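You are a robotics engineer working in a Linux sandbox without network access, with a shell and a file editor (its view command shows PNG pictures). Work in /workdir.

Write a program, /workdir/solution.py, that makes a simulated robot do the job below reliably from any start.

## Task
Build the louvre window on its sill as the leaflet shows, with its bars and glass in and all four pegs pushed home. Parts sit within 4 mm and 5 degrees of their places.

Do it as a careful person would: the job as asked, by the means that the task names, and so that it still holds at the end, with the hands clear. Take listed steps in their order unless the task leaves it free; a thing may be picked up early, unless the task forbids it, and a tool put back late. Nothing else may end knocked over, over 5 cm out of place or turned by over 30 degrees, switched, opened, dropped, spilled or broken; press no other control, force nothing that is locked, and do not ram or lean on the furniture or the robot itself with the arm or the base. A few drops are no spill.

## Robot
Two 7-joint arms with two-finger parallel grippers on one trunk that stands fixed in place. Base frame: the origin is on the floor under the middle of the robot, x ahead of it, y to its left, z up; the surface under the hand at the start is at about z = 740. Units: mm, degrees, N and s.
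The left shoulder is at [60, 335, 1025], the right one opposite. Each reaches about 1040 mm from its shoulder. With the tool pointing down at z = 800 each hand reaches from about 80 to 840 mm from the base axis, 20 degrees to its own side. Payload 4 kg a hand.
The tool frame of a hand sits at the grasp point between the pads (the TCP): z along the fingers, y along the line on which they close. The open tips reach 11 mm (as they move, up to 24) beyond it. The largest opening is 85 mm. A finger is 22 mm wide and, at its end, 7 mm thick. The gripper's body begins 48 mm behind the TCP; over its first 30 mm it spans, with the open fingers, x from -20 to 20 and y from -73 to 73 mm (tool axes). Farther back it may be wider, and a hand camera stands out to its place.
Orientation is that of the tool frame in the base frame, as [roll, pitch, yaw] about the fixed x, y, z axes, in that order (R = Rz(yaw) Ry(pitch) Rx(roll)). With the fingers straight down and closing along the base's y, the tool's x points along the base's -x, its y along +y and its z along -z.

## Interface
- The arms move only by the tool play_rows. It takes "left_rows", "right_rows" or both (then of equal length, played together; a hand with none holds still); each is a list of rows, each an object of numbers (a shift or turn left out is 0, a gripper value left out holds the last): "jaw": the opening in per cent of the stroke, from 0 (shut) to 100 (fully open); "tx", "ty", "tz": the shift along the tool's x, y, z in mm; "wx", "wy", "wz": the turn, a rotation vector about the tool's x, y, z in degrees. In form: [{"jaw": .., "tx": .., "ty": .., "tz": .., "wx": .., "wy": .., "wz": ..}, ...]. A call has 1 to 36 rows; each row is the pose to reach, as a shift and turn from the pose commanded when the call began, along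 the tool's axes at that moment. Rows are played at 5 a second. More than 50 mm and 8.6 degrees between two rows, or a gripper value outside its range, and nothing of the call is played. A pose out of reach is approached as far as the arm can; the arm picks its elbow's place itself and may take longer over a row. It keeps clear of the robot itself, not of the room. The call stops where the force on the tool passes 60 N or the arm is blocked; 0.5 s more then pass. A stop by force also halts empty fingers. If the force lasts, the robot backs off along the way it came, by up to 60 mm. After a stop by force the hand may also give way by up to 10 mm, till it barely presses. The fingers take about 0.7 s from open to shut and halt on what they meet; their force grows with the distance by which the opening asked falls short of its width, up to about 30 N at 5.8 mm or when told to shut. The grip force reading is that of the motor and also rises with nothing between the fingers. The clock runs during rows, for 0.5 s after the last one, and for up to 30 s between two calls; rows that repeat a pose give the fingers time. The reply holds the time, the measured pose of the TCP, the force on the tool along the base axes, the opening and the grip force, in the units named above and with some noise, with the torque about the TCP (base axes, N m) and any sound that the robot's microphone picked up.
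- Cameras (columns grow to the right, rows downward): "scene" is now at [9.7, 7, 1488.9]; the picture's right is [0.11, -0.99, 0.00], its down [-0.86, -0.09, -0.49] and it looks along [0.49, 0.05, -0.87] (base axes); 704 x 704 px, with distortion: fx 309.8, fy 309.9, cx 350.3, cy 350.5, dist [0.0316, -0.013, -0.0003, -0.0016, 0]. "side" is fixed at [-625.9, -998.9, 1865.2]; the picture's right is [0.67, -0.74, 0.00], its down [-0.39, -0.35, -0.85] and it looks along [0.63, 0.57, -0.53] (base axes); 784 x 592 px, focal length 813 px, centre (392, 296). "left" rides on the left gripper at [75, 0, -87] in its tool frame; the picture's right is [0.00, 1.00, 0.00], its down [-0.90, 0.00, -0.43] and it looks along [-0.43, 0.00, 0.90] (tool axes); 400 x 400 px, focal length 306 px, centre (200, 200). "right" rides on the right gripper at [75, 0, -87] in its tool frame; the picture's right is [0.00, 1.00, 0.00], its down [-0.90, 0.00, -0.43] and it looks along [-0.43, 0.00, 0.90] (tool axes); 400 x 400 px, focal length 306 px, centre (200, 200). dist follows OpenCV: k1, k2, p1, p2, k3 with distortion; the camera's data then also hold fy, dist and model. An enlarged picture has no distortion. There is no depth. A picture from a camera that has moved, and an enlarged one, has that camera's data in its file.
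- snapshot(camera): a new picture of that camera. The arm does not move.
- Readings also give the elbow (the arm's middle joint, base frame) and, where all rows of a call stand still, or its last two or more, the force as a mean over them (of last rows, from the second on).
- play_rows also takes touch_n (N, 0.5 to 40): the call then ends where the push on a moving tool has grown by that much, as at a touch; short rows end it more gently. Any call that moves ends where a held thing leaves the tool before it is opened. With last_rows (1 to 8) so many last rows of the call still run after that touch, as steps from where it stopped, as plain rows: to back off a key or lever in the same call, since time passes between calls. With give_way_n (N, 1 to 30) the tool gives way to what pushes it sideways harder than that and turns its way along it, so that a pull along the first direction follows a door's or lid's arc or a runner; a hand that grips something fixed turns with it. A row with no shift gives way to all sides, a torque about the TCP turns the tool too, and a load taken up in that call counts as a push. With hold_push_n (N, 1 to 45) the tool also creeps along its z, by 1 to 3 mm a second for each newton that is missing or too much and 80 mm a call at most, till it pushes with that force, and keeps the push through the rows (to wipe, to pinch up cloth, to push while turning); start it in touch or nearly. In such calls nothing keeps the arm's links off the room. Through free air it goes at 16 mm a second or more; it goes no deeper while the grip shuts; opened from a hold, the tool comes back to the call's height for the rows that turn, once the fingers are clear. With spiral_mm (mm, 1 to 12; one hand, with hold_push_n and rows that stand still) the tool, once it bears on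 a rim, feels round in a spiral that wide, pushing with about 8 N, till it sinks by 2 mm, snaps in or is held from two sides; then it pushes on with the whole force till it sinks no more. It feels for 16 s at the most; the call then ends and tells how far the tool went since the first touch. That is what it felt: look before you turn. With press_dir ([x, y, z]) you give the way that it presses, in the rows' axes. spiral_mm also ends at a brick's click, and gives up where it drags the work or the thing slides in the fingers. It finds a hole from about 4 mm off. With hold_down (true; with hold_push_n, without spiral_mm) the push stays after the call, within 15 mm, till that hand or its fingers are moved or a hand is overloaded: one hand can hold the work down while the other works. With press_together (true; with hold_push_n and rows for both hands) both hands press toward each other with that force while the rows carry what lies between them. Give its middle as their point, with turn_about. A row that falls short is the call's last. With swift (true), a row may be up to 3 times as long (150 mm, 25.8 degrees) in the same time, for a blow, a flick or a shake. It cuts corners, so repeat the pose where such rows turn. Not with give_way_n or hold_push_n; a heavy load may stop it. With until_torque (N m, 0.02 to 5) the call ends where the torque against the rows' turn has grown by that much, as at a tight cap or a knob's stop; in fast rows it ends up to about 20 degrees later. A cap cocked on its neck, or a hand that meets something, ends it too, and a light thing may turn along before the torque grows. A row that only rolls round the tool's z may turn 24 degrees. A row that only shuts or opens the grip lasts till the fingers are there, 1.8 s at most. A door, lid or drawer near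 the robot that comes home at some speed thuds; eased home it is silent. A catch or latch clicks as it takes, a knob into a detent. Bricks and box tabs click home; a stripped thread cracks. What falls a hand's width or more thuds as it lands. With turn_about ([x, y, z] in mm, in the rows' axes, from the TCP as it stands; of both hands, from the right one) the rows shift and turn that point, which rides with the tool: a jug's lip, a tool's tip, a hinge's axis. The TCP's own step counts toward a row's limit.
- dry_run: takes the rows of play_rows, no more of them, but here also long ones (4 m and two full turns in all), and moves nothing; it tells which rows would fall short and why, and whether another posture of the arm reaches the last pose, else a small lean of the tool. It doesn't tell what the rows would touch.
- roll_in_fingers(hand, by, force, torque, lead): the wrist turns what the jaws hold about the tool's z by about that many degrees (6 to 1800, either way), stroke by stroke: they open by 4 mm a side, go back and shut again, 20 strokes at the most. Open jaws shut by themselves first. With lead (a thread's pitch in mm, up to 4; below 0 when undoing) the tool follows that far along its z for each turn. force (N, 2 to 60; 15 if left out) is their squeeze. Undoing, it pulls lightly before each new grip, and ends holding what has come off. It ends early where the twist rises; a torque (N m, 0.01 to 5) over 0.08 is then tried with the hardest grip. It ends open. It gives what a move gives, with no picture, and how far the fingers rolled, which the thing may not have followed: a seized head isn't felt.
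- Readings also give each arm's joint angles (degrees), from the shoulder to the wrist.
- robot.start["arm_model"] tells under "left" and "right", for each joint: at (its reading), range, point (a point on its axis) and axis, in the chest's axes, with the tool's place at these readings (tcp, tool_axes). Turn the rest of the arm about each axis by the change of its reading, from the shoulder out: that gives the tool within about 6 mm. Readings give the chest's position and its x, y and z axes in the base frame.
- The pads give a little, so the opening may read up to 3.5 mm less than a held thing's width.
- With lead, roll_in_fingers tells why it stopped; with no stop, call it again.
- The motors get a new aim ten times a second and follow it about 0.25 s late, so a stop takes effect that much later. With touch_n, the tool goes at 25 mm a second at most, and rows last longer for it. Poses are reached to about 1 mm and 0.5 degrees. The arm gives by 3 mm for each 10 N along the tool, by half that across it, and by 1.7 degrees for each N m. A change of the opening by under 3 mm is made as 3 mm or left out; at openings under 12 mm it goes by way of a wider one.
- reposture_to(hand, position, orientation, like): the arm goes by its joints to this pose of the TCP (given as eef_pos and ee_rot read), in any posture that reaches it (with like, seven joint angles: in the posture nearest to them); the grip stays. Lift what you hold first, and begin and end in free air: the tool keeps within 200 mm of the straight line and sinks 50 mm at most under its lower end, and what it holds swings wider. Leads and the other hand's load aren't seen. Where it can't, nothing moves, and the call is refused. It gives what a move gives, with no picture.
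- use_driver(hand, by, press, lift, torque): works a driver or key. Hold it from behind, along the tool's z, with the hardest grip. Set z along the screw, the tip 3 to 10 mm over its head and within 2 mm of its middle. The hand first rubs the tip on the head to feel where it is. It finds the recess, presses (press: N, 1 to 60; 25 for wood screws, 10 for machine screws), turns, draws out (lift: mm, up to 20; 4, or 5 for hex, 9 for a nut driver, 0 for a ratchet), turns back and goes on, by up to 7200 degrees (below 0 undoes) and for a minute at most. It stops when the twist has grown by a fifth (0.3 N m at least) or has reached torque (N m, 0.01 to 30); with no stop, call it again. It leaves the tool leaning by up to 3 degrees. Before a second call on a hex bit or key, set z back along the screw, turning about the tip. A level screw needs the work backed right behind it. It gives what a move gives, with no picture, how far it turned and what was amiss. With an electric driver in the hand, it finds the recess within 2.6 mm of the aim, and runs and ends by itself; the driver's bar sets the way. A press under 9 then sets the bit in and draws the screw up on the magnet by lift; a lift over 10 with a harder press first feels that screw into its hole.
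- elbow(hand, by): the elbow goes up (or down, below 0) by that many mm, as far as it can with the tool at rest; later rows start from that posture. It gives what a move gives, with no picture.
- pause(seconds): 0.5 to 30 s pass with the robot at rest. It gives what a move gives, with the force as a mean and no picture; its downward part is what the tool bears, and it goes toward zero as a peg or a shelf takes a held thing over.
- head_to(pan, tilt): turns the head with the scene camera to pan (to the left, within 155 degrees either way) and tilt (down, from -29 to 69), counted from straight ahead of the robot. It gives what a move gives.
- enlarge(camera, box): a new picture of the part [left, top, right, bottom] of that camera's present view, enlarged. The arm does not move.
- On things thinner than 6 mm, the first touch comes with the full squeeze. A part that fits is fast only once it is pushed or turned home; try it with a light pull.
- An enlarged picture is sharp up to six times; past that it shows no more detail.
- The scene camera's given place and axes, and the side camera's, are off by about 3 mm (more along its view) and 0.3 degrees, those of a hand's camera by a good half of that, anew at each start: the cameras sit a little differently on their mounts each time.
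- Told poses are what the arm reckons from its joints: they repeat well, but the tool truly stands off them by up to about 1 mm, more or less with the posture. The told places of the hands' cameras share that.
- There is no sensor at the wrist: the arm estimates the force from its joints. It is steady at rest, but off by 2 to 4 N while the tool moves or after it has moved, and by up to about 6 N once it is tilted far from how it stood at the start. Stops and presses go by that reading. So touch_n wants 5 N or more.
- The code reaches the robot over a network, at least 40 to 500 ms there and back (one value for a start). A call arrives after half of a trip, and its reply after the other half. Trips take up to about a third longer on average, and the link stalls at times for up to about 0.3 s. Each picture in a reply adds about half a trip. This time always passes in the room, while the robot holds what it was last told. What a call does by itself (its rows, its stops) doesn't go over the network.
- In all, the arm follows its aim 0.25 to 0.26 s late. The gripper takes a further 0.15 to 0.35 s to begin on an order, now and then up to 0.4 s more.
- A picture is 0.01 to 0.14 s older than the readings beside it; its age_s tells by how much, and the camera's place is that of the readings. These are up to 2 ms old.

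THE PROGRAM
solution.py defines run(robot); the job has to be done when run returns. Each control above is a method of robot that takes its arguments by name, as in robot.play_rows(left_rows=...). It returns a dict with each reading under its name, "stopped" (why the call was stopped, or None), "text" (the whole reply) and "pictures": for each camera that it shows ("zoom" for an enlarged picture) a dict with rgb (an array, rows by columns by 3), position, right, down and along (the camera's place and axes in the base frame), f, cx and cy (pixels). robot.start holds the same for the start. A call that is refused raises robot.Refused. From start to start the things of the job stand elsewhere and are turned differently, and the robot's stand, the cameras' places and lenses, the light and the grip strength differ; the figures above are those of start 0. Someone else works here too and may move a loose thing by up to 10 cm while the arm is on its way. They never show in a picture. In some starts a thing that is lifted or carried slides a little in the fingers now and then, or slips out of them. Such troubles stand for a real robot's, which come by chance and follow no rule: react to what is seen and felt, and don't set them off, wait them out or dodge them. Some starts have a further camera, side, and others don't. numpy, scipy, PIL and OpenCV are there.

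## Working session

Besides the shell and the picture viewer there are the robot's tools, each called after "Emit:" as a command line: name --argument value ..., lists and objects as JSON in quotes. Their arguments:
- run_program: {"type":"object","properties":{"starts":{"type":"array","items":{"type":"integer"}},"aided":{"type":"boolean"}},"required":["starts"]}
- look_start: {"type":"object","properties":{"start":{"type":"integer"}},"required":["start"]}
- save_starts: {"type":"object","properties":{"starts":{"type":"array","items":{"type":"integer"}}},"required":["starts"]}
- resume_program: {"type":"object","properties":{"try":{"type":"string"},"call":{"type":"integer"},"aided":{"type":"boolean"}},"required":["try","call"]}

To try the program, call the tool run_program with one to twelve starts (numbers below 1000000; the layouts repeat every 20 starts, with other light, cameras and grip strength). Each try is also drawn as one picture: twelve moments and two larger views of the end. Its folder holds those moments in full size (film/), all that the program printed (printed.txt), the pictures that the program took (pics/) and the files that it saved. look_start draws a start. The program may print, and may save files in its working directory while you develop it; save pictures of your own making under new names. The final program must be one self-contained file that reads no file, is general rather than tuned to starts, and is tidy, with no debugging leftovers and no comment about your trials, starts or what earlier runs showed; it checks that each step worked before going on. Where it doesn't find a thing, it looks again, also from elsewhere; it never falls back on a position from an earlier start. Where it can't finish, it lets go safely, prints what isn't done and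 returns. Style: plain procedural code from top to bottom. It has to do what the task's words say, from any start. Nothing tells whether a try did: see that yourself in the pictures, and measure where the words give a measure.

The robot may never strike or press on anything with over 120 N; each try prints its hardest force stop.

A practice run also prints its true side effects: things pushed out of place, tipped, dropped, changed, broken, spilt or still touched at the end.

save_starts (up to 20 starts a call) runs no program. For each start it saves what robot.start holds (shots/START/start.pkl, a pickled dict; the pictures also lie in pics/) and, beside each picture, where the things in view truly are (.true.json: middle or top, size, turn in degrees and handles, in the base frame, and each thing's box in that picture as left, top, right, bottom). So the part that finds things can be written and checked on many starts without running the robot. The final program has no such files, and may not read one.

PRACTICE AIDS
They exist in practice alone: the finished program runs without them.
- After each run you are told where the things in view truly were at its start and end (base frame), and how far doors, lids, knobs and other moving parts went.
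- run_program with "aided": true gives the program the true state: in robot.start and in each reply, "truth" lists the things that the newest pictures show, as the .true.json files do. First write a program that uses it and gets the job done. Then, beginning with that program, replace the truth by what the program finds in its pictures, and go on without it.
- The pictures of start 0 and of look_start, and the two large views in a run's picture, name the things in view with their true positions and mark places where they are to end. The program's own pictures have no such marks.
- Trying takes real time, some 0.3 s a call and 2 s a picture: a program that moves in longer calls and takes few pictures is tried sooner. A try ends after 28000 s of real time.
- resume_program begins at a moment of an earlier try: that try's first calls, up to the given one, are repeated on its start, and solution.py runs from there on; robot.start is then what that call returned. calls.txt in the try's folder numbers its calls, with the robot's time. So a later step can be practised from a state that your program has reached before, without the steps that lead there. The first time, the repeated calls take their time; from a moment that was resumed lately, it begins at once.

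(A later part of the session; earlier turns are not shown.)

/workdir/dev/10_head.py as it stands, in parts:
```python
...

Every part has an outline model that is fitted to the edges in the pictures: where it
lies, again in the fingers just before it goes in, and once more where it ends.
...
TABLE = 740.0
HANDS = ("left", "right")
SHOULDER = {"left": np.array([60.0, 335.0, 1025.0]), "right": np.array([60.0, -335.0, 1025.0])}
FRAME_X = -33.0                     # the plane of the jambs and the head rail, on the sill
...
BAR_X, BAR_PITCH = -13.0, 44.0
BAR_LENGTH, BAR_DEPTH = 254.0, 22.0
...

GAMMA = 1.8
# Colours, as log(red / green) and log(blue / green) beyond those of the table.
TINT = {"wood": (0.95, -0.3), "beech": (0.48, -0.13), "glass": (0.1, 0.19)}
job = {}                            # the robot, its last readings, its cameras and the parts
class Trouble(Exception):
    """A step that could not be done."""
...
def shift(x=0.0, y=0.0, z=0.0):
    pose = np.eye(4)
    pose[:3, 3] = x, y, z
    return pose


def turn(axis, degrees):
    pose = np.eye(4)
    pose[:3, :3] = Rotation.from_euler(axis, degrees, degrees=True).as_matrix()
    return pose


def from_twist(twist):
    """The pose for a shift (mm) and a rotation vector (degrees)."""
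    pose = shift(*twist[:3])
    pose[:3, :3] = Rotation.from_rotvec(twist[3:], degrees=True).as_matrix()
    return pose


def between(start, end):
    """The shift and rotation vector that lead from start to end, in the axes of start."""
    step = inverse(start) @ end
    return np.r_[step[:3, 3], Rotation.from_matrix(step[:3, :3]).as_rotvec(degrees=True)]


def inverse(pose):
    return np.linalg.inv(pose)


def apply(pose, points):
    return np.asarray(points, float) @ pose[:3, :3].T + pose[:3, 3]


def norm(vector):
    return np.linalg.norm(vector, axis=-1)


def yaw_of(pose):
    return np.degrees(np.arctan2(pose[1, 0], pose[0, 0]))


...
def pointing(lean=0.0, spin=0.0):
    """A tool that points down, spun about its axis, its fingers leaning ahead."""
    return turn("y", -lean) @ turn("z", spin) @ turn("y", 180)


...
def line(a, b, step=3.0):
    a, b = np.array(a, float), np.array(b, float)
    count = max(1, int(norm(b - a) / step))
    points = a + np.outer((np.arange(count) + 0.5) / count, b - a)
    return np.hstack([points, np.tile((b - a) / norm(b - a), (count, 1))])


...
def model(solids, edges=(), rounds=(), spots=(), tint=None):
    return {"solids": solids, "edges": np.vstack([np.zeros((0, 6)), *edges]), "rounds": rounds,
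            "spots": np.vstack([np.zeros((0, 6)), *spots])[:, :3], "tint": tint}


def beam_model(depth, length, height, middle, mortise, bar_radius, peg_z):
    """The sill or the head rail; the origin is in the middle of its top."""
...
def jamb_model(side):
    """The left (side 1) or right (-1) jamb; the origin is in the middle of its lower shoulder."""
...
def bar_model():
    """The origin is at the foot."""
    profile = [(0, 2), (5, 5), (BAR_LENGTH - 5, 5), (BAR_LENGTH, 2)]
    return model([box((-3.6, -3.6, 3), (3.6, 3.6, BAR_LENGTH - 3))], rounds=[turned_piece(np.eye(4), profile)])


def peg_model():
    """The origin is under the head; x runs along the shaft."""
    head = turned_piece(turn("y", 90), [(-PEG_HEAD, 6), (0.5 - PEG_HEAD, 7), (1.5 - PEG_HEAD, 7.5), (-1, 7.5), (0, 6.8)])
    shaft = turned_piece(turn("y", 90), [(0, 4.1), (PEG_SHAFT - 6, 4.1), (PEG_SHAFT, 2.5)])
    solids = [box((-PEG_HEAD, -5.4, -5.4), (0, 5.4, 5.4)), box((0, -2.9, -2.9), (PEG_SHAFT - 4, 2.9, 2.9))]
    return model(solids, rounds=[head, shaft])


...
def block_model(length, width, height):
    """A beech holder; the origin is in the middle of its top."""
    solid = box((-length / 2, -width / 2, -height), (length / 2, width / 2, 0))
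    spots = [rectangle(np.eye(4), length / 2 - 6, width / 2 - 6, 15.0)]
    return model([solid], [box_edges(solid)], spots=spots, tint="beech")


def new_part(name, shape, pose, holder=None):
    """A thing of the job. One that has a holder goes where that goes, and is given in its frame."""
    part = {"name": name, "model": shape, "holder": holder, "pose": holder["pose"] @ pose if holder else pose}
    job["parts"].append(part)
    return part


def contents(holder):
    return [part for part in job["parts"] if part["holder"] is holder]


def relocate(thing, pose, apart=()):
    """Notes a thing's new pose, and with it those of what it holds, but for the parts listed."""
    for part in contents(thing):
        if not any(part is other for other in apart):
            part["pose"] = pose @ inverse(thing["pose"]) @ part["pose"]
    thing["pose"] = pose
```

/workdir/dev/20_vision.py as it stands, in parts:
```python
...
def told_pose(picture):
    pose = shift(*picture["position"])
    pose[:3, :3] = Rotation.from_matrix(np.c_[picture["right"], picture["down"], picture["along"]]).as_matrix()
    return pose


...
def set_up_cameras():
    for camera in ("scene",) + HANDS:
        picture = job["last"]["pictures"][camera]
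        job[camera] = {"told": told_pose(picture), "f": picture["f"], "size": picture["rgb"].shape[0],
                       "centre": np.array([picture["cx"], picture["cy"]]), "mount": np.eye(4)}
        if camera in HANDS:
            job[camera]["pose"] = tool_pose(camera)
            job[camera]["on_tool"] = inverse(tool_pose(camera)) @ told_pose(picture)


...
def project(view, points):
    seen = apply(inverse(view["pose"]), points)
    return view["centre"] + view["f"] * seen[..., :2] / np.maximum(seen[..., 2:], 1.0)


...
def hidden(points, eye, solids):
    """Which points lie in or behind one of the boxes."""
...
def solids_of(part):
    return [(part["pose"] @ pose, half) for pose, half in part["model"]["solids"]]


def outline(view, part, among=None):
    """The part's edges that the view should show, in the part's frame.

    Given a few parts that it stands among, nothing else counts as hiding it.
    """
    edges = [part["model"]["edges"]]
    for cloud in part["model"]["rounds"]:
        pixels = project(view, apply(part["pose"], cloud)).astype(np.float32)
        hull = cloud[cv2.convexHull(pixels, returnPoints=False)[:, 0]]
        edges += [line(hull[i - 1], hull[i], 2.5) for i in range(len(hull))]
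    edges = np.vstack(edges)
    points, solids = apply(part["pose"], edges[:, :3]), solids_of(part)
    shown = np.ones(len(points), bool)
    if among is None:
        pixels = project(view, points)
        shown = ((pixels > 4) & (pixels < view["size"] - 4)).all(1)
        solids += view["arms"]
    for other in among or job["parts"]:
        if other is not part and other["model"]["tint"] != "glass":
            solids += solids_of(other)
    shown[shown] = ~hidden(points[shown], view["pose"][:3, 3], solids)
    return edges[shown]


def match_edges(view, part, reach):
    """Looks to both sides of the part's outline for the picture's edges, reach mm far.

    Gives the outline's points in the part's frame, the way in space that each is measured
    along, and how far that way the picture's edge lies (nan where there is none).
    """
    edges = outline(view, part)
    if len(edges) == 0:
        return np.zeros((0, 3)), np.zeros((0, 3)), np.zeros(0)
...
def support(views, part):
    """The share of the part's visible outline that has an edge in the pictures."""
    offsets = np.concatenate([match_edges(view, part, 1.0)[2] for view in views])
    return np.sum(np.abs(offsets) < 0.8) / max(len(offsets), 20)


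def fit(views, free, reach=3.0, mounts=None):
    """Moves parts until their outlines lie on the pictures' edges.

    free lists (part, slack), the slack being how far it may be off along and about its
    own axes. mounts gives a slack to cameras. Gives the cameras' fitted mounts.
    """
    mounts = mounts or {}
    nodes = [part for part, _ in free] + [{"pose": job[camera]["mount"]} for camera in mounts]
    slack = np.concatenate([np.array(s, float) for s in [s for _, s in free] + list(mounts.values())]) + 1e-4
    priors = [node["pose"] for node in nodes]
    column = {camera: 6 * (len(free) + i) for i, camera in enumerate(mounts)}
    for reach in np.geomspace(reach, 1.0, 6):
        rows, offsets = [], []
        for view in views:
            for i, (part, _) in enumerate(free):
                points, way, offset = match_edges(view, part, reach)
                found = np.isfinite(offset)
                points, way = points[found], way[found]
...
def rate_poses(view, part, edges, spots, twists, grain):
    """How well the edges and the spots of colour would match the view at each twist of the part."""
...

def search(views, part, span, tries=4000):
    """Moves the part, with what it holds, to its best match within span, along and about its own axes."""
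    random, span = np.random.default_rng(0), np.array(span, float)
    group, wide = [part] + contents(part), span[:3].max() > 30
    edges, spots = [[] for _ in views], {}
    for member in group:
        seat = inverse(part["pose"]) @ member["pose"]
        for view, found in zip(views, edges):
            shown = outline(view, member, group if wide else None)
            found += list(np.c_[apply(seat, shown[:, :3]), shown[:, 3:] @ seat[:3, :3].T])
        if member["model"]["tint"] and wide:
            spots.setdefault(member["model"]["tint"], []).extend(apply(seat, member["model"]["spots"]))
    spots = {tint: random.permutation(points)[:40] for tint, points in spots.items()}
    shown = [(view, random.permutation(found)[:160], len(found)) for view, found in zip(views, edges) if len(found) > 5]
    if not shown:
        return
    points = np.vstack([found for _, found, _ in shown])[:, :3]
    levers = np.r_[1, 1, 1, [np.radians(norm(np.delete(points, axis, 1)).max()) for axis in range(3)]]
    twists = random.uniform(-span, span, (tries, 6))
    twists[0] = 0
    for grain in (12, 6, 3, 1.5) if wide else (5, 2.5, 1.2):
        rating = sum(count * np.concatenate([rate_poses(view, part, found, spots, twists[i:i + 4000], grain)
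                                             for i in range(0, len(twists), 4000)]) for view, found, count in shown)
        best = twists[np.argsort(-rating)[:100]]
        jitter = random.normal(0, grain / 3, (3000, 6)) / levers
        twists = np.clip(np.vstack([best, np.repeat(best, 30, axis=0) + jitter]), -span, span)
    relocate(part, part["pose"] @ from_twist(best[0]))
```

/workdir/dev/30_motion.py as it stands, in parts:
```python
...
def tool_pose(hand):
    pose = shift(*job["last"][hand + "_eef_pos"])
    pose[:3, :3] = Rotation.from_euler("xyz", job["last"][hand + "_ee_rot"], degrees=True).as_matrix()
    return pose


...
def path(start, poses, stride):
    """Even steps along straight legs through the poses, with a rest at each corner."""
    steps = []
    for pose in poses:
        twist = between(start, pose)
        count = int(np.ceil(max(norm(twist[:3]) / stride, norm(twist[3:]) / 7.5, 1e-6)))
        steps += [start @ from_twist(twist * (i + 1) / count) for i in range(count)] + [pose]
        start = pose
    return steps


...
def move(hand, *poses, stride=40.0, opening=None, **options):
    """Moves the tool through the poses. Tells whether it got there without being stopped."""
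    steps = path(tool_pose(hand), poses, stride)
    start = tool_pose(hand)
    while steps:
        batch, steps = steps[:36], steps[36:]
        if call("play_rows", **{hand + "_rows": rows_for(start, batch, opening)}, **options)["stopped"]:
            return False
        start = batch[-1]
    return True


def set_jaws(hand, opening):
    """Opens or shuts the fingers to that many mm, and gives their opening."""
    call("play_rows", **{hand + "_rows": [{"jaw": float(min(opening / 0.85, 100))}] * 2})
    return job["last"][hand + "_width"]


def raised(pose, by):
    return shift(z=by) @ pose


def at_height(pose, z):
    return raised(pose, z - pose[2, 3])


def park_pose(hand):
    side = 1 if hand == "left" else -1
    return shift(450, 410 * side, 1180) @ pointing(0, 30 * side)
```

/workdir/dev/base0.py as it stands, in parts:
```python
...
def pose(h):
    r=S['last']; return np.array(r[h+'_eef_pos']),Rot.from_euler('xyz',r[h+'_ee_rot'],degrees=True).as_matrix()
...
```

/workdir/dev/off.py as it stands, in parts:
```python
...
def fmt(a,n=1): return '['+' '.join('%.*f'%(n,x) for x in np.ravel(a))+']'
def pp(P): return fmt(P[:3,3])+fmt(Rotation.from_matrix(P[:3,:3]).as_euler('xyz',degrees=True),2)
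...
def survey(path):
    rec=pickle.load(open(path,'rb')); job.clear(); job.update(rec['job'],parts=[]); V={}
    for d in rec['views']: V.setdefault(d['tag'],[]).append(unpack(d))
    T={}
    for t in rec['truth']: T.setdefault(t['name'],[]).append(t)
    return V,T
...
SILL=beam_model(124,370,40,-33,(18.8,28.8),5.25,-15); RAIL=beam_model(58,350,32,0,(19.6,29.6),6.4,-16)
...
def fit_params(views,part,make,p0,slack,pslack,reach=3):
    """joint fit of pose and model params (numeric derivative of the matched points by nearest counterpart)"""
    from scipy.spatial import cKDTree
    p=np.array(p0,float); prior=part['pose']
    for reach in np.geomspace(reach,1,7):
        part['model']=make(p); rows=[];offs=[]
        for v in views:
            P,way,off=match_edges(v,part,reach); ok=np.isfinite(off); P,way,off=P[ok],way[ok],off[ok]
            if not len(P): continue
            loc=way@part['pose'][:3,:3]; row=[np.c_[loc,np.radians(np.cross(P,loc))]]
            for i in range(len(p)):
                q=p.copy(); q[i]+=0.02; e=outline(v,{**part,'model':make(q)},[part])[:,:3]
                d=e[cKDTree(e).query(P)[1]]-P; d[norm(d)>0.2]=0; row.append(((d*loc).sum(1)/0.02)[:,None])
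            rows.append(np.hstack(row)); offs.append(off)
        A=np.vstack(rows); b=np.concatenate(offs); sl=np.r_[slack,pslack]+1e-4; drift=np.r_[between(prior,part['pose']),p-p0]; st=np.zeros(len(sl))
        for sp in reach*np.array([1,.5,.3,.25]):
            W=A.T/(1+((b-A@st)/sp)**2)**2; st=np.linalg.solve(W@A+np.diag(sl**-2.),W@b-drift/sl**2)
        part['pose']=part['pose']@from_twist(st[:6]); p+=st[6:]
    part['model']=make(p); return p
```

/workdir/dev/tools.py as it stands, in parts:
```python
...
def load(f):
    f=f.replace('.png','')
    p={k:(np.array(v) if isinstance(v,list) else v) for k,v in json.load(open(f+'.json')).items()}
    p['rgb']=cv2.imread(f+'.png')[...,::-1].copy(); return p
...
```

View /tmp/a.png

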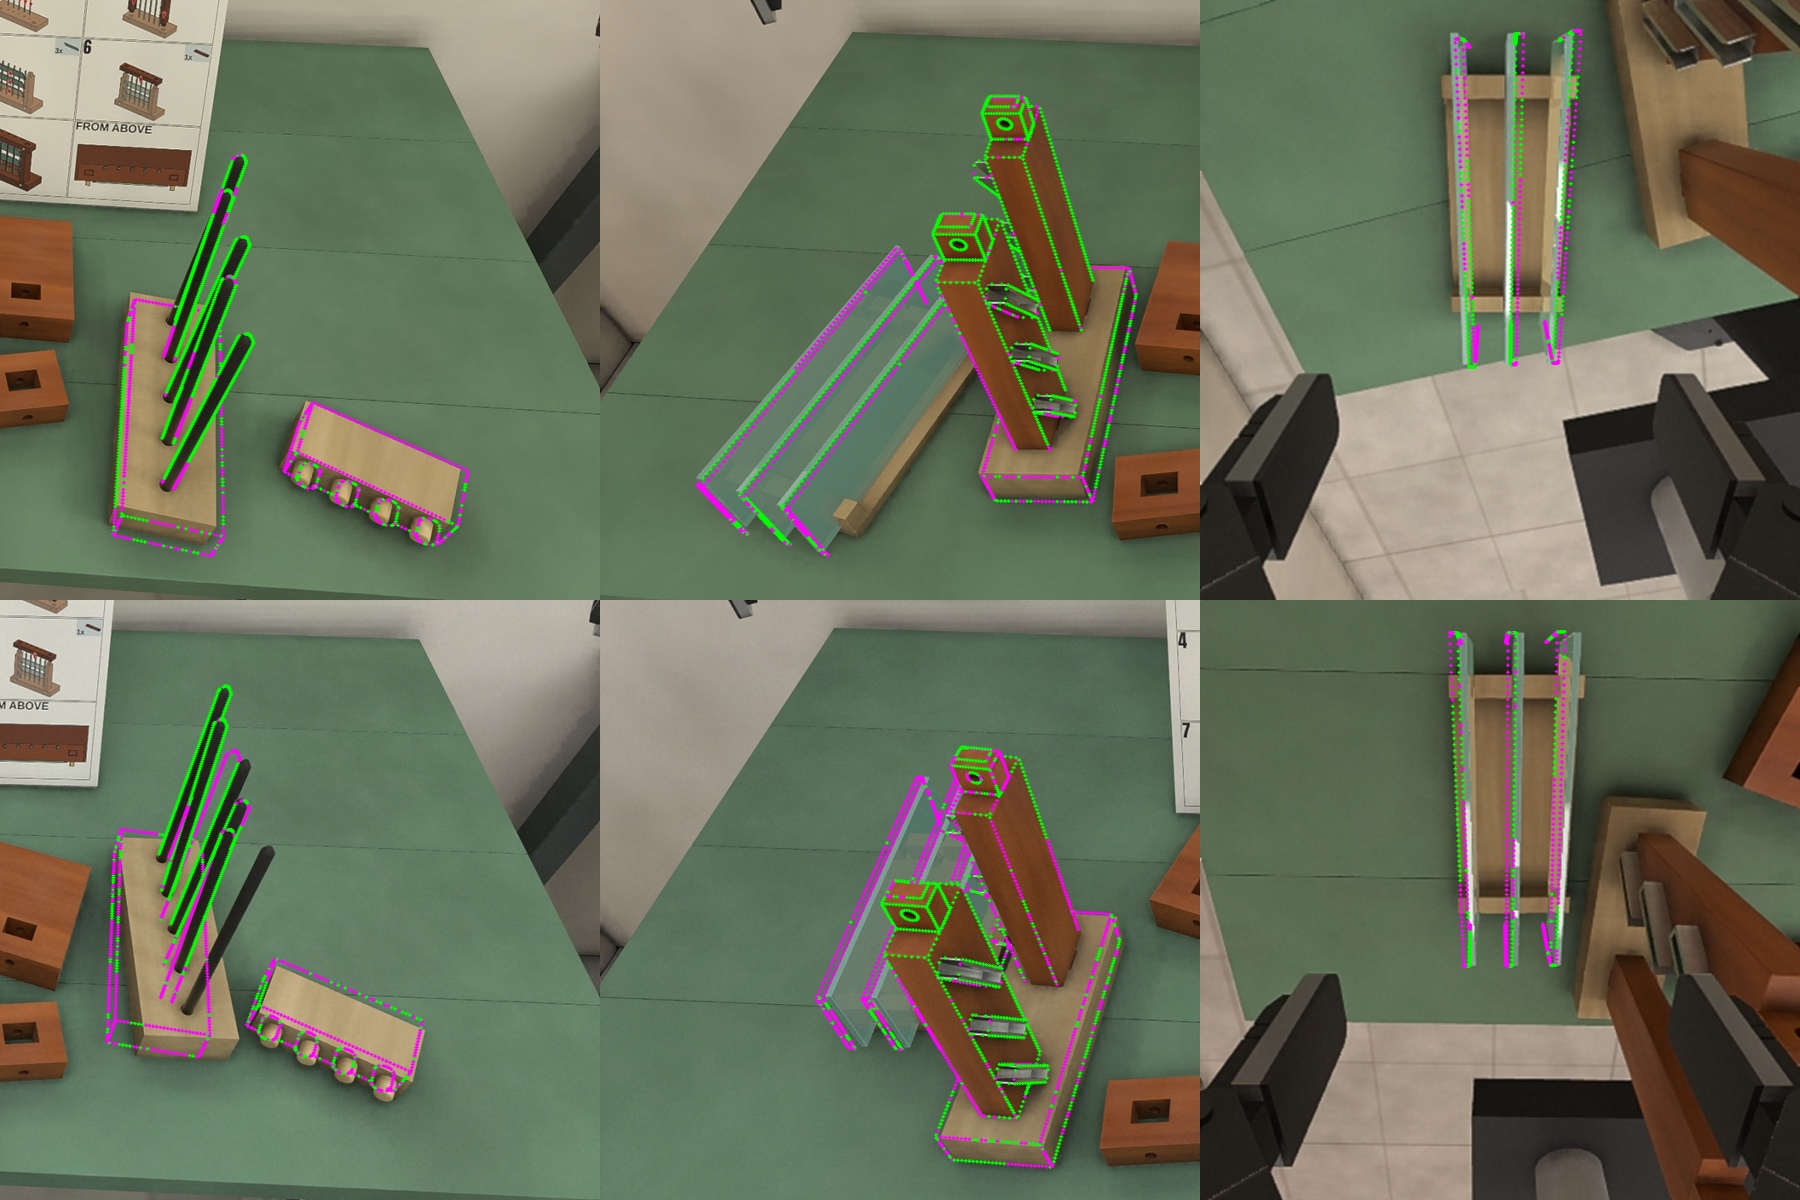

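```bash
cd /workdir; python - <<'E'
s=open('dev/20_vision.py').read()
s=s.replace('''    for member in group:
        seat =''','''    for member in [part] if part["model"]["solids"] else group:
        seat =''')
open('dev/20_vision.py','w').write(s)
E
python - <<'E'
exec(open('/workdir/dev/off.py').read())
ims=[]
FL=(10,10,0,0,0,5)
for run in('005_start21','005_start30'):
    V,T=survey('/workdir/runs/%s/survey.pkl'%run)
    t0=time.time()
    sill=new_part('sill',SILL,shift(560,50,780)); rail=new_part('rail',RAIL,shift(420,50,772))
    rack=new_part('rack',block_model(220,80,40),shift(520,-220,780))
    bars=[new_part('bar',bar_model(),shift(42*k,0,-32),rack) for k in range(-2,3)]
    block=new_part('block',block_model(55,128,37),shift(520,-340,777))
    pegs=[new_part('peg',peg_model(),shift(-27.5,y,-14),block) for y in(-48,-16,16,48)]
    stand=new_part('stand',block_model(220,80,40),shift(520,310,780))
    jambs=[new_part('jamb',jamb_model(s),shift(-60*s),stand) for s in(1,-1)]
    for p,tag,span in((sill,'mid',(170,150,0,0,0,35)),(rail,'mid',(170,150,0,0,0,35)),(rack,'right',(170,130,0,0,0,35)),(block,'right',(200,170,0,0,0,45)),(stand,'left',(170,130,0,0,0,35))):
        search(V[tag],p,span,40000); fit(V[tag],[(p,FL)],2)
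        print(p['name'],pp(p['pose']),round(support(V[tag],p),2))
    free=[(p,FL) for p in(sill,rail,rack,block,stand)]
    sv=V['mid']+V['left']+V['right']
    for c,m in fit(sv,free,2,{'scene':(3,3,6,.3,.3,.3)}).items(): job[c]['mount']=m; print('scene only',pp(m))
    vs=sv+V['cal']+V['pegs']+V['jamb']+V['bars']
    for reach in(8,2):
        m=fit(vs,free,reach,{'scene':(3,3,6,.3,.3,.3),'left':(2,2,2,.2,.2,.2),'right':(2,2,2,.2,.2,.2)})
        for c in m: job[c]['mount']=m[c]
    for c in m: print(c,pp(m[c]))
    print(time.time()-t0)
    for p,_ in free:
        print(p['name'],pp(p['pose']))
        P=p['pose']
        for v in vs:
            if len(outline(v,p))>60:
                relocate(p,P); fit([v],[(p,FL)],3); print('    ',v['camera'],v['tag'],fmt(between(P,p['pose'])[[0,1,5]],2),round(support([v],p),2),end='')
        print(); relocate(p,P)
    print(T['window sill'][0]['centre'],T['head rail'][0]['centre'],np.mean([t['centre'] for t in T['frame peg']],0),fmt(apply(block['pose'],(-10.5,0,-14))))
E
```

```text
sill [599.8 55.9 780.0][-0.00 0.00 -1.99] 1.0
rail [441.1 59.1 772.0][-0.00 0.00 10.75] 1.0
rack [453.1 -206.1 780.0][-0.00 -0.00 -8.73] 0.96
block [408.0 -373.6 777.0][-0.00 -0.00 -26.51] 0.94
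stand [522.2 305.8 780.0][0.00 0.00 3.05] 0.93
scene only [0.8 1.5 1.8][0.19 -0.12 0.18]
scene [0.6 0.4 2.2][0.15 -0.31 0.00]
left [3.1 -0.7 -1.8][0.16 -0.18 -0.10]
right [0.7 1.0 1.7][-0.00 0.07 -0.14]
4.145737171173096
sill [602.3 60.5 780.0][0.00 0.00 -1.94]
     scene mid [0.02 0.01 -0.02] 1.0     scene left [-0.04 0.16 -0.03] 1.0     scene right [0.02 -0.04 -0.01] 0.97     right cal [-0.21 -0.16 0.03] 0.85     right cal [0.06 0.05 0.01] 0.89     right cal [-0.01 -0.28 -0.04] 0.86     right cal [-0.05 -0.71 -0.05] 0.79     left cal [-0.06 0.76 0.03] 0.87     left cal [-0.00 0.02 0.05] 0.91     left cal [0.22 -0.09 0.03] 0.82     left cal [0.79 1.41 0.01] 0.68     left jamb [-0.06 0.36 0.04] 0.81     right bars [0.25 0.09 -0.08] 0.85
rail [443.4 63.1 772.0][-0.00 -0.00 10.84]
     scene mid [-0.02 -0.03 0.00] 1.0     scene left [-0.09 0.18 -0.02] 1.0     scene right [0.16 -0.01 -0.06] 1.0     right cal [-0.15 -0.22 0.02] 0.98     right cal [0.07 -0.09 0.01] 0.92     right cal [-0.05 -0.11 0.04] 0.9     right cal [-0.15 -0.60 -0.00] 0.71     left cal [0.14 0.47 0.03] 0.96     left cal [-0.03 0.24 -0.01] 0.92     left cal [0.06 0.10 0.00] 0.97     left cal [0.23 0.26 0.06] 0.89     right bars [0.07 0.12 -0.00] 0.93
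rack [456.0 -201.7 780.0][-0.00 -0.00 -8.57]
     scene mid [-0.04 0.00 -0.00] 1.0     scene right [-0.02 0.02 0.00] 0.96     right cal [0.14 -0.13 0.00] 0.97     right cal [0.36 0.07 0.06] 0.96     right cal [-0.06 -0.01 0.07] 0.96     right cal [0.09 -0.30 0.06] 0.99     left cal [-0.29 0.30 0.16] 0.96     left cal [0.49 0.02 -0.09] 0.98     right bars [-0.22 0.01 -0.04] 0.97
block [410.9 -368.5 777.0][-0.00 -0.00 -26.50]
     scene right [0.01 0.01 0.07] 0.94     right cal [0.07 0.24 -0.57] 0.72     right pegs [0.12 -0.27 0.03] 0.99     right bars [-0.19 0.06 0.02] 0.88
stand [524.3 310.2 780.0][0.00 0.00 3.25]
     scene mid [-0.02 -0.08 0.01] 0.88     scene left [-0.04 -0.01 0.02] 0.91     right cal [-0.09 -0.62 -0.06] 0.87     right cal [0.24 -0.33 -0.00] 0.81     left cal [-0.32 0.65 -0.08] 0.91     left cal [0.15 -0.07 -0.03] 0.79     left cal [0.04 -0.01 0.11] 0.82     left cal [0.43 0.64 0.21] 0.8     left jamb [-0.15 0.07 -0.18] 1.0
[602.0, 60.0, 760.0] [443.0, 63.0, 756.0] [ 399.75 -364.5   763.  ] [401.5 -363.8 763.0]
sill [599.1 44.3 780.0][-0.00 0.00 -17.44] 0.67
rail [406.3 63.6 772.0][0.00 -0.00 6.40] 0.86
rack [531.5 -221.6 780.0][0.00 -0.00 0.14] 0.87
block [445.4 -355.4 777.0][0.00 -0.00 -27.57] 0.82
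stand [464.6 311.2 780.0][0.00 -0.00 -1.92] 0.91
scene only [-0.5 0.3 5.9][-0.17 0.11 -0.15]
scene [-2.5 2.6 4.2][-0.16 0.29 0.06]
left [-0.5 -2.1 1.2][0.15 -0.02 -0.21]
right [-0.7 0.7 0.8][-0.00 0.19 0.07]
4.056887865066528
sill [593.9 42.9 780.0][-0.00 0.00 -17.57]
     scene mid [0.02 0.04 0.02] 0.98     scene right [-0.31 0.15 0.11] 0.96     right cal [-0.21 -0.02 -0.00] 0.86     right cal [0.02 -0.38 -0.01] 0.9     right cal [-0.02 -0.44 0.02] 0.94     right cal [-0.46 -0.67 0.04] 0.92     left cal [0.48 0.88 0.06] 0.89     left cal [0.08 0.00 0.07] 0.91     left cal [0.31 -0.77 0.02] 0.83     left cal [1.21 -0.89 -0.02] 0.71     left jamb [-0.30 0.72 -0.05] 0.88     right bars [-0.13 0.13 -0.05] 0.95
rail [402.3 60.5 772.0][-0.00 -0.00 6.25]
     scene mid [0.04 0.00 0.01] 1.0     scene left [-0.13 0.05 -0.05] 1.0     scene right [0.02 0.11 -0.02] 0.99     right cal [-0.10 0.09 0.00] 0.99     right cal [0.06 -0.30 -0.03] 0.96     right cal [-0.10 -0.11 0.02] 0.95     right cal [-0.39 -0.19 -0.03] 0.78     left cal [0.83 0.75 0.03] 0.98     left cal [-0.02 -0.01 0.02] 0.94     left cal [-0.05 -0.76 0.00] 0.97     left cal [0.34 -1.82 0.04] 0.78     left jamb [-0.39 0.53 -0.12] 0.94
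rack [526.6 -222.2 780.0][0.00 -0.00 -0.07]
     scene mid [0.05 -0.01 -0.01] 0.99     scene right [-0.03 0.00 0.01] 0.95     right cal [-0.13 0.22 0.03] 0.91     right cal [-0.34 -0.02 -0.04] 0.98     right cal [0.06 -0.07 0.01] 0.97     right cal [-0.57 -0.27 -0.01] 0.97     left cal [1.23 0.66 -0.03] 0.89     left cal [0.43 -0.07 -0.08] 0.94     right bars [-0.42 0.27 -0.02] 0.91
block [439.8 -354.9 777.0][-0.00 -0.00 -27.68]
     scene right [-0.07 -0.02 0.06] 0.92     right cal [0.12 0.35 -0.24] 0.86     right pegs [0.18 -0.13 -0.02] 0.99     right bars [-0.56 0.20 0.02] 0.79
stand [461.5 307.2 780.0][0.00 0.00 -1.97]
     scene mid [-0.21 -0.03 0.04] 0.97     scene left [0.02 -0.03 0.02] 0.94     right cal [-0.59 0.10 -0.36] 0.93     right cal [-0.39 -0.66 -0.36] 0.77     left cal [0.13 0.58 -0.15] 0.98     left cal [-0.82 -0.46 -0.30] 0.72     left cal [-0.07 -0.86 -0.11] 0.79     left cal [0.53 -2.05 -0.11] 0.77     left jamb [-0.04 0.13 -0.17] 1.0
[595.0, 43.0, 760.0] [403.0, 60.0, 756.0] [ 430.5 -350.5  763. ] [430.5 -350.1 763.0]
```

```bash
cd /workdir; python - <<'E'
s=open('dev/20_vision.py').read()
s=s.replace('''            job[camera]["pose"] = tool_pose(camera)
            job[camera]["on_tool"] = inverse(tool_pose(camera)) @ told_pose(picture)
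''','''            tool = tool_pose(camera)
            job[camera].update(pose=tool, model=model([]), on_tool=inverse(tool) @ told_pose(picture))
''')
a=s.index('def outline'); b=s.index('def match_edges')
s=s[:a]+'''def members(thing):
    """A hand or a rack that has no model of its own is known by what it holds."""
    return [thing] if thing["model"]["solids"] else contents(thing)


def corners(thing):
    signs = np.array(np.meshgrid(*[(-1, 1)] * 3)).reshape(3, -1).T
    return np.vstack([apply(pose, signs * half) for part in members(thing) for pose, half in solids_of(part)])


def outline(view, thing, alone=False):
    """The edges that the view should show, in the thing's frame.

    For a thing taken alone, only itself and its contents count as hiding them.
    """
    others = [thing] + contents(thing) if alone else job["parts"]
    cover = [solid for part in others if part["model"]["tint"] != "glass" for solid in solids_of(part)]
    found = [np.zeros((0, 6))]
    for part in members(thing):
        edges = [part["model"]["edges"]]
        for cloud in part["model"]["rounds"]:
            pixels = project(view, apply(part["pose"], cloud)).astype(np.float32)
            hull = cloud[cv2.convexHull(pixels, returnPoints=False)[:, 0]]
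            edges += [line(hull[i - 1], hull[i], 2.5) for i in range(len(hull))]
        edges = np.vstack(edges)
        if not alone:
            pixels = project(view, apply(part["pose"], edges[:, :3]))
            edges = edges[((pixels > 4) & (pixels < view["size"] - 4)).all(1)]
        solids = cover + solids_of(part) + ([] if alone else view["arms"])
        edges = edges[~hidden(apply(part["pose"], edges[:, :3]), view["pose"][:3, 3], solids)]
        seat = inverse(thing["pose"]) @ part["pose"]
        found.append(np.c_[apply(seat, edges[:, :3]), edges[:, 3:] @ seat[:3, :3].T])
    return np.vstack(found)


'''+s[b:]
s=s.replace('''    mounts = mounts or {}
    nodes = [part for part, _ in free] + [{"pose": job[camera]["mount"]} for camera in mounts]
''','''    mounts = mounts or {}
    seats = {view["camera"]: inverse(view["told"]) @ view["pose"] for view in views}
    nodes = [part for part, _ in free] + [{"pose": seats[camera]} for camera in mounts]
''')
a=s.index('def search')
s=s[:a]+'''def search(views, thing, span, tries=4000):
    """Moves the thing to its best match within span, along and about its own axes."""
    random, span = np.random.default_rng(0), np.array(span, float)
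    wide = span[:3].max() > 30
    shown = [(view, outline(view, thing, alone=wide)) for view in views]
    shown = [(view, random.permutation(edges)[:160], len(edges)) for view, edges in shown if len(edges) > 5]
    if not shown:
        return
    spots = {}
    if wide and members(thing)[0]["model"]["tint"]:
        points = [apply(inverse(thing["pose"]) @ part["pose"], part["model"]["spots"]) for part in members(thing)]
        spots[members(thing)[0]["model"]["tint"]] = random.permutation(np.vstack(points))[:40]
    points = np.vstack([edges for _, edges, _ in shown])[:, :3]
    levers = np.r_[1, 1, 1, [np.radians(norm(np.delete(points, axis, 1)).max()) for axis in range(3)]]
    twists = random.uniform(-span, span, (tries, 6))
    twists[0] = 0
    for grain in (12, 6, 3, 1.5) if wide else (5, 2.5, 1.2):
        rating = sum(count * np.concatenate([rate_poses(view, thing, edges, spots, twists[i:i + 4000], grain)
                                             for i in range(0, len(twists), 4000)]) for view, edges, count in shown)
        best = twists[np.argsort(-rating)[:100]]
        jitter = random.normal(0, grain / 3, (3000, 6)) / levers
        twists = np.clip(np.vstack([best, np.repeat(best, 30, axis=0) + jitter]), -span, span)
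    relocate(thing, thing["pose"] @ from_twist(best[0]))
'''
open('dev/20_vision.py','w').write(s)
s=open('dev/10_head.py').read()
s=s.replace('''GAMMA = 1.8
''','''# Slack: how far a thing may be off, along and about its own axes (mm, degrees).
ON_TABLE = (10, 10, 0, 0, 0, 5)
IN_FINGERS = (4, 1, 5, 0.7, 3, 0.7)
LENS = (1, 1, 1, 0.1, 0.1, 0.1)

GAMMA = 1.8
''')
open('dev/10_head.py','w').write(s)
s=open('dev/off.py').read()
s=s.replace("'model':make(q)},[part])","'model':make(q)},True)")
open('dev/off.py','w').write(s)
E
cat > dev/40_find.py <<'E'

# ---------------------------------------------------------------- finding things

def spot(views, thing, span=(8, 8, 0, 0, 0, 3)):
    """Fits a thing that stands on the table to the views. Tells whether it is there; if not, it keeps its pose."""
    before = thing["pose"]
    search(views, thing, span, 40000 if span[0] > 30 else 2000)
    fit(views, [(thing, ON_TABLE)], 2.0)
    there = support(views, thing) > 0.55
    note("spot", thing["name"], [v["id"] for v in views], pp(thing["pose"]), fmt(between(before, thing["pose"])), "%.2f" % support(views, thing))  #D
    if not there:
        relocate(thing, before)
    return there


def find(thing):
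    """Searches the table round a thing with the head's camera and, failing that, with a hand's."""
    span = (200, 170, 0, 0, 0, 45)
    for hand in HANDS:
        park(hand)
    region = [corners(thing) + (x, y, 0) for x in (-span[0], span[0]) for y in (-span[1], span[1])]
    if spot([look("scene", np.vstack(region))], thing, span):
        spot([look("scene", corners(thing), 30)], thing)
        return
    x, y = thing["pose"][:2, 3]
    hand, side = ("left", 1) if y > 0 else ("right", -1)
    for ahead in (0, -100, 100):
        travel(hand, shift(x + ahead - 100, y, 1170) @ pointing(0, 15 * side))
        if spot([look(hand)], thing, span):
            return
    raise Trouble("cannot find the " + thing["name"])


def survey():
    """Finds the sill, the rail and the holders of the other parts, each on its side of the table."""
    sill = new_part("sill", beam_model(124, 370, 40, FRAME_X, (18.8, 28.8), 5.25, -15), shift(550, 30, TABLE + 40))
    rail = new_part("head rail", beam_model(58, 350, 32, 0, (19.6, 29.6), 6.4, -16), shift(450, 30, TABLE + 32))
    rack = new_part("bar rack", block_model(220, 80, 40), shift(520, -220, TABLE + 40))
    block = new_part("peg block", block_model(55, 128, 37), shift(520, -340, TABLE + 37))
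    stand = new_part("jamb stand", block_model(220, 80, 40), shift(520, 300, TABLE + 40))
    job.update(sill=sill, rail=rail, block=block)
    job["bars"] = [new_part("bar", bar_model(), shift(42 * k, 0, -32), rack) for k in range(-2, 3)]
    job["jambs"] = {side: new_part("jamb", jamb_model(side), shift(-60 * side), stand) for side in (1, -1)}
    for y in (-48, -16, 16, 48):
        new_part("peg", peg_model(), shift(-27.5, y, -14), block)
    things = [sill, rail, rack, block, stand]
    for thing in things:
        find(thing)
    calibrate(things)


def calibrate(things):
    """Fits the cameras' mounts, so that all their views agree on the things on the table."""
    views = []
    for hand, side in (("right", -1), ("left", 1)):
        views.append(look(hand))
        middle = (job["sill"]["pose"][:3, 3] + job["rail"]["pose"][:3, 3]) / 2
        for yaw, back, aside, lean in ((-15, 30, 80, 0), (15, 120, 0, 15), (75, 40, 30, 0)):
            move(hand, shift(middle[0] - back, middle[1] + side * aside, 1090) @ turn("z", side * yaw) @ pointing(lean))
            views.append(look(hand))
        park(hand)
    views += [look("scene", np.vstack([corners(thing) for thing in group]), 30) for group in (things[:2], things[2:4], things[4:])]
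    slack = {"scene": (3, 3, 6, 0.3, 0.3, 0.3), "left": (2, 2, 2, 0.2, 0.2, 0.2), "right": (2, 2, 2, 0.2, 0.2, 0.2)}
    for reach in (8.0, 2.0):
        mounts = fit(views, [(thing, ON_TABLE) for thing in things], reach, slack)
    for camera, mount in mounts.items():
        job[camera]["mount"] = mount
        note("mount", camera, pp(mount))  #D
    for thing in things: note(thing["name"], pp(thing["pose"]), fmt([support([v], thing) for v in views], 2))  #D
E
python - <<'E'
s=open('/workdir/dev/30_motion.py').read()
a=s.index('def park_pose')
s=s[:a]+'''def travel(hand, goal, opening=None, height=CLEAR):
    """Goes up, over everything on the table, and down to the goal."""
    start = tool_pose(hand)
    height = max(height, goal[2, 3])
    if norm(start[:2, 3] - goal[:2, 3]) < 15 and norm(between(start, goal)[3:]) < 10:
        way = []
    else:
        way = [at_height(start, max(height, start[2, 3])), at_height(goal, height)]
    if not move(hand, *way, goal, opening=opening):
        raise Trouble("the %s arm was stopped on its way" % hand)


def park(hand):
    side = 1 if hand == "left" else -1
    goal = shift(450, 410 * side, 1180) @ pointing(0, 30 * side)
    if norm(between(tool_pose(hand), goal)) > 10:
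        travel(hand, goal)
'''
s=s.replace('''        twist = between(start, pose)
        count = int(np.ceil(max(norm(twist[:3]) / stride, norm(twist[3:]) / 7.5, 1e-6)))
''','''        twist = between(start, pose)
        count = int(np.ceil(max(norm(twist[:3]) / stride, norm(twist[3:]) / 7.5)))
''')
open('/workdir/dev/30_motion.py','w').write(s)
s=open('/workdir/dev/10_head.py').read()
s=s.replace('''HANDS = (''','''CLEAR = 1090.0                      # an empty hand at this height passes over everything
HANDS = (''')
open('/workdir/dev/10_head.py','w').write(s)
E
cat > dev/50_handle.py <<'E'

# ---------------------------------------------------------------- handling parts

def pick(hand, part, grip, opening, width, hover=60.0):
    """Takes a part from above; grip is the tool's pose in the part's frame."""
    base = part["holder"] or part
    for _ in range(4):
        travel(hand, raised(part["pose"] @ grip, hover), opening)
        views = [look(hand, corners(base), 25)]
        if not spot(views, base):
            find(base)
            continue
        above = raised(part["pose"] @ grip, hover / 2)
        if move(hand, above, part["pose"] @ grip, stride=8.0, touch_n=12):
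            note("grip", part["name"], fmt(between(part["pose"] @ grip, tool_pose(hand))))  #D
            if abs(set_jaws(hand, 0) - width) < 3:
                part["holder"] = job[hand]
                return
            set_jaws(hand, opening)
        move(hand, raised(tool_pose(hand), hover))
    raise Trouble("cannot get hold of the " + part["name"])


def tool_for(hand, goal):
    """The tool's pose that puts the held part at the goal."""
    return goal @ inverse(contents(job[hand])[0]["pose"]) @ tool_pose(hand)


def sight(hand, views, anchors):
    """Measures the held part against the parts that it is to meet. Tells whether it was seen."""
    held = job[hand]
    before = held["pose"]  #D
    fit(views, [(anchor, np.zeros(6)) for anchor in anchors], 2.5, {view["camera"]: LENS for view in views})
    search(views, held, 2 * np.array(IN_FINGERS))
    fit(views, [(held, IN_FINGERS)], 1.5)
    note("sight", [v["id"] for v in views], fmt(between(before, held["pose"])), "held", fmt([support([v], held) for v in views], 2), "anchors", fmt([support([v], a) for a in anchors for v in views], 2), [fmt(between(v["told"] @ job[v["camera"]]["mount"], v["pose"]), 2) for v in views]); draw(views, [held] + anchors)  #D
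    held["pose"] = tool_pose(hand)
    return support(views, held) > 0.5
E
cat > dev/60_steps.py <<'E'

# ---------------------------------------------------------------- the steps

def set_bar(bar, hole):
    hand, sill = "right", job["sill"]
    pick(hand, bar, shift(z=BAR_LENGTH - 12) @ pointing(22), 30, 10)
    move(hand, raised(tool_pose(hand), 65), stride=15.0)
    mouth = apply(sill["pose"], (BAR_X, hole * BAR_PITCH, 0))
    heading = np.degrees(np.arctan2(*(mouth - SHOULDER[hand])[1::-1]))
    seat = shift(*mouth) @ turn("z", (yaw_of(sill["pose"]) + heading) / 2 - 10)
    move(hand, tool_for(hand, raised(seat, 33)))
    for height in (25, 6, 6):
        move(hand, tool_for(hand, raised(seat, height)))
        views = [look(hand, [mouth, mouth + (0, 0, 60)], 60), look("scene", [mouth, mouth + (0, 0, 120)], 70)]
        sight(hand, views, [sill])
        note("off", fmt(between(raised(seat, height), bar["pose"]), 2), job["last"][hand + "_joint angles"])  #D
    move(hand, tool_for(hand, raised(seat, 3)), tool_for(hand, raised(seat, -36)), stride=2.0, touch_n=6)
    note("in", fmt(between(seat, bar["pose"]), 2))  #D
    set_jaws(hand, 30)
    bar["holder"] = sill
    move(hand, raised(tool_pose(hand), 60), stride=15.0)
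E
cat > dev/90_run.py <<'E'


def run(robot):
    job.clear()
    job.update(robot=robot, last=dict(robot.start), parts=[])
    dev_start(robot)  #D
    set_up_cameras()
    survey()
    for bar, hole in zip(job["bars"], (2, 1, 0, -1, -2)):
        set_bar(bar, hole)
    park("right")
    dev_save("bars")  #D
E
cat > dev/dbg.py <<'E'


# ================================================================ development only
import pickle, time
DBG={'n':0,'calls':0,'views':[]}
def fmt(a,n=1): return '['+' '.join('%.*f'%(n,x) for x in np.ravel(a))+']'
def pp(P): return fmt(P[:3,3])+fmt(Rotation.from_matrix(P[:3,:3]).as_euler('xyz',degrees=True),2)
def note(*a):
    with open('log.txt','a') as f: print('%d'%DBG['calls'],*a,file=f)
def dev_start(robot):
    DBG.update(n=0,calls=0,views=[])
    class R:
        Refused=robot.Refused; start=robot.start
        def __getattr__(s,k):
            def f(**kw):
                r=getattr(robot,k)(**kw); DBG['calls']+=1; DBG['reply']=r
                if k=='enlarge': DBG['rgb']=r['pictures']['zoom']['rgb']
                if r.get('truth'): DBG['truth']=r['truth']
                if k in('play_rows','pause','reposture_to'):
                    hs=[h for h in HANDS if h+'_rows' in kw] or HANDS
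                    snd=[l for l in r['text'].splitlines() if 'sound' in l.lower() or 'heard' in l.lower()]
                    if r['stopped'] or snd or max(norm(np.array(r[h+'_force'])) for h in hs)>7 or DBG.get('loud'):
                        note('   >',k,*[(h[0],fmt(r[h+'_eef_pos']),fmt(r[h+'_force']),r[h+'_width']) for h in hs],(r['stopped'] or '')[:150],*snd)
                return r
            return f
    job['robot']=R()
_look=look
def look(camera, points=None, margin=15.0):
    v=_look(camera,points,margin); v['id']=DBG['calls']; v['rgb']=DBG['rgb']
    d={k:v[k] for k in('camera','told','f','centre','arms','pose','id')}; d['rgb']=cv2.imencode('.jpg',v['rgb'][...,::-1],[1,97])[1]
    d['parts']=[(p['name'],p['pose']) for p in job['parts']]; d['tool']={h:tool_pose(h) for h in HANDS}
    with open('views.pkl','ab') as f: pickle.dump(d,f)
    return v
def overlay(view,parts,size=600):
    k=size/view['rgb'].shape[0]; im=cv2.resize(np.ascontiguousarray(view['rgb'][...,::-1]),None,fx=k,fy=k,interpolation=cv2.INTER_CUBIC)
    for part in parts:
        P,way,off=match_edges(view,part,1.0)
        for u,o in zip(project(view,apply(part['pose'],P))*k-.5,off):
            cv2.circle(im,(int(u[0]*16),int(u[1]*16)),16,(0,255,0) if abs(o)<0.8 else (255,0,255),-1,cv2.LINE_AA,4)
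    cv2.putText(im,str(view['id']),(5,20),0,.7,(0,255,255),2)
    return im
def draw(views,parts):
    for v in views: cv2.imwrite('ov%04d.jpg'%v['id'],overlay(v,parts))
def dev_save(name):
    note('SAVE',name,'call',DBG['calls'])
    pickle.dump({k:v for k,v in job.items() if k not in('robot','last')},open('job_%s.pkl'%name,'wb'))
def dev_load(path):
    job.update(pickle.load(open(path,'rb')))
    for h in HANDS: relocate(job[h],tool_pose(h))
E
cat > build.sh <<'E'
#!/bin/bash
# build.sh [run-file] -> dev solution ; build.sh final -> tidy solution
cd /workdir
if [ "$1" = final ]; then cat dev/[1-8]0_*.py dev/90_run.py | grep -v '#D$' > solution.py
else cat dev/[1-8]0_*.py dev/dbg.py ${1:-dev/90_run.py} > solution.py; fi
python -m py_compile solution.py && wc -l solution.py
E
chmod +x build.sh; ./build.sh
```

```text
775 solution.py
```

Emit:
run_program --starts '[21]'

```text
start 21: the program ran to its end; ended at 168 s after 122 calls; force stops 0; side effects: none; picture: runs/006_start21/film.png
truly, at the start (base frame, mm): window sill middle [602.0, 60.0, 760.0], turned -92.0 degrees; left jamb middle [464.0, 300.0, 885.0], turned -87.0 degrees; right jamb middle [583.0, 319.0, 885.0], turned -87.0 degrees; burglar bar middle [372.0, -192.0, 875.0], turned -99.0 degrees; burglar bar middle [415.0, -193.0, 875.0], turned -99.0 degrees; burglar bar middle [455.0, -205.0, 875.0], turned -99.0 degrees; burglar bar middle [498.0, -206.0, 875.0], turned -99.0 degrees; burglar bar middle [537.0, -217.0, 875.0], turned -99.0 degrees; glass blade middle [488.0, 497.0, 788.0], turned -14.0 degrees; glass blade middle [479.0, 463.0, 788.0], turned -14.0 degrees; glass blade middle [470.0, 428.0, 788.0], turned -14.0 degrees; head rail middle [443.0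, 63.0, 756.0], turned -79.0 degrees; frame peg middle [421.0, -322.0, 763.0], turned -117.0 degrees; frame peg middle [407.0, -350.0, 763.0], turned -117.0 degrees; frame peg middle [393.0, -379.0, 763.0], turned -117.0 degrees; frame peg middle [378.0, -407.0, 763.0], turned -117.0 degrees
truly, at the end (base frame, mm): window sill middle [602.0, 60.0, 760.0], turned -92.0 degrees; left jamb middle [464.0, 300.0, 885.0], turned -87.0 degrees; right jamb middle [583.0, 319.0, 885.0], turned -87.0 degrees; burglar bar middle [589.0, 149.0, 877.0], turned -81.0 degrees; burglar bar middle [592.0, 102.0, 877.0], turned -83.0 degrees; burglar bar middle [589.0, 61.0, 877.0], turned -83.0 degrees; burglar bar middle [587.0, 16.0, 877.0], turned -83.0 degrees; burglar bar middle [583.0, -27.0, 877.0], turned -85.0 degrees; glass blade middle [488.0, 497.0, 788.0], turned -14.0 degrees; glass blade middle [479.0, 463.0, 788.0], turned -14.0 degrees; glass blade middle [470.0, 428.0, 788.0], turned -14.0 degrees; head rail middle [443.0, 63.0, 756.0], turned -79.0 degrees; frame peg middle [421.0, -322.0, 763.0], turned -117.0 degrees; frame peg middle [407.0, -350.0, 763.0], turned -117.0 degrees; frame peg middle [393.0, -379.0, 763.0], turned -117.0 degrees; frame peg middle [378.0, -407.0, 763.0], turned -117.0 degrees
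```

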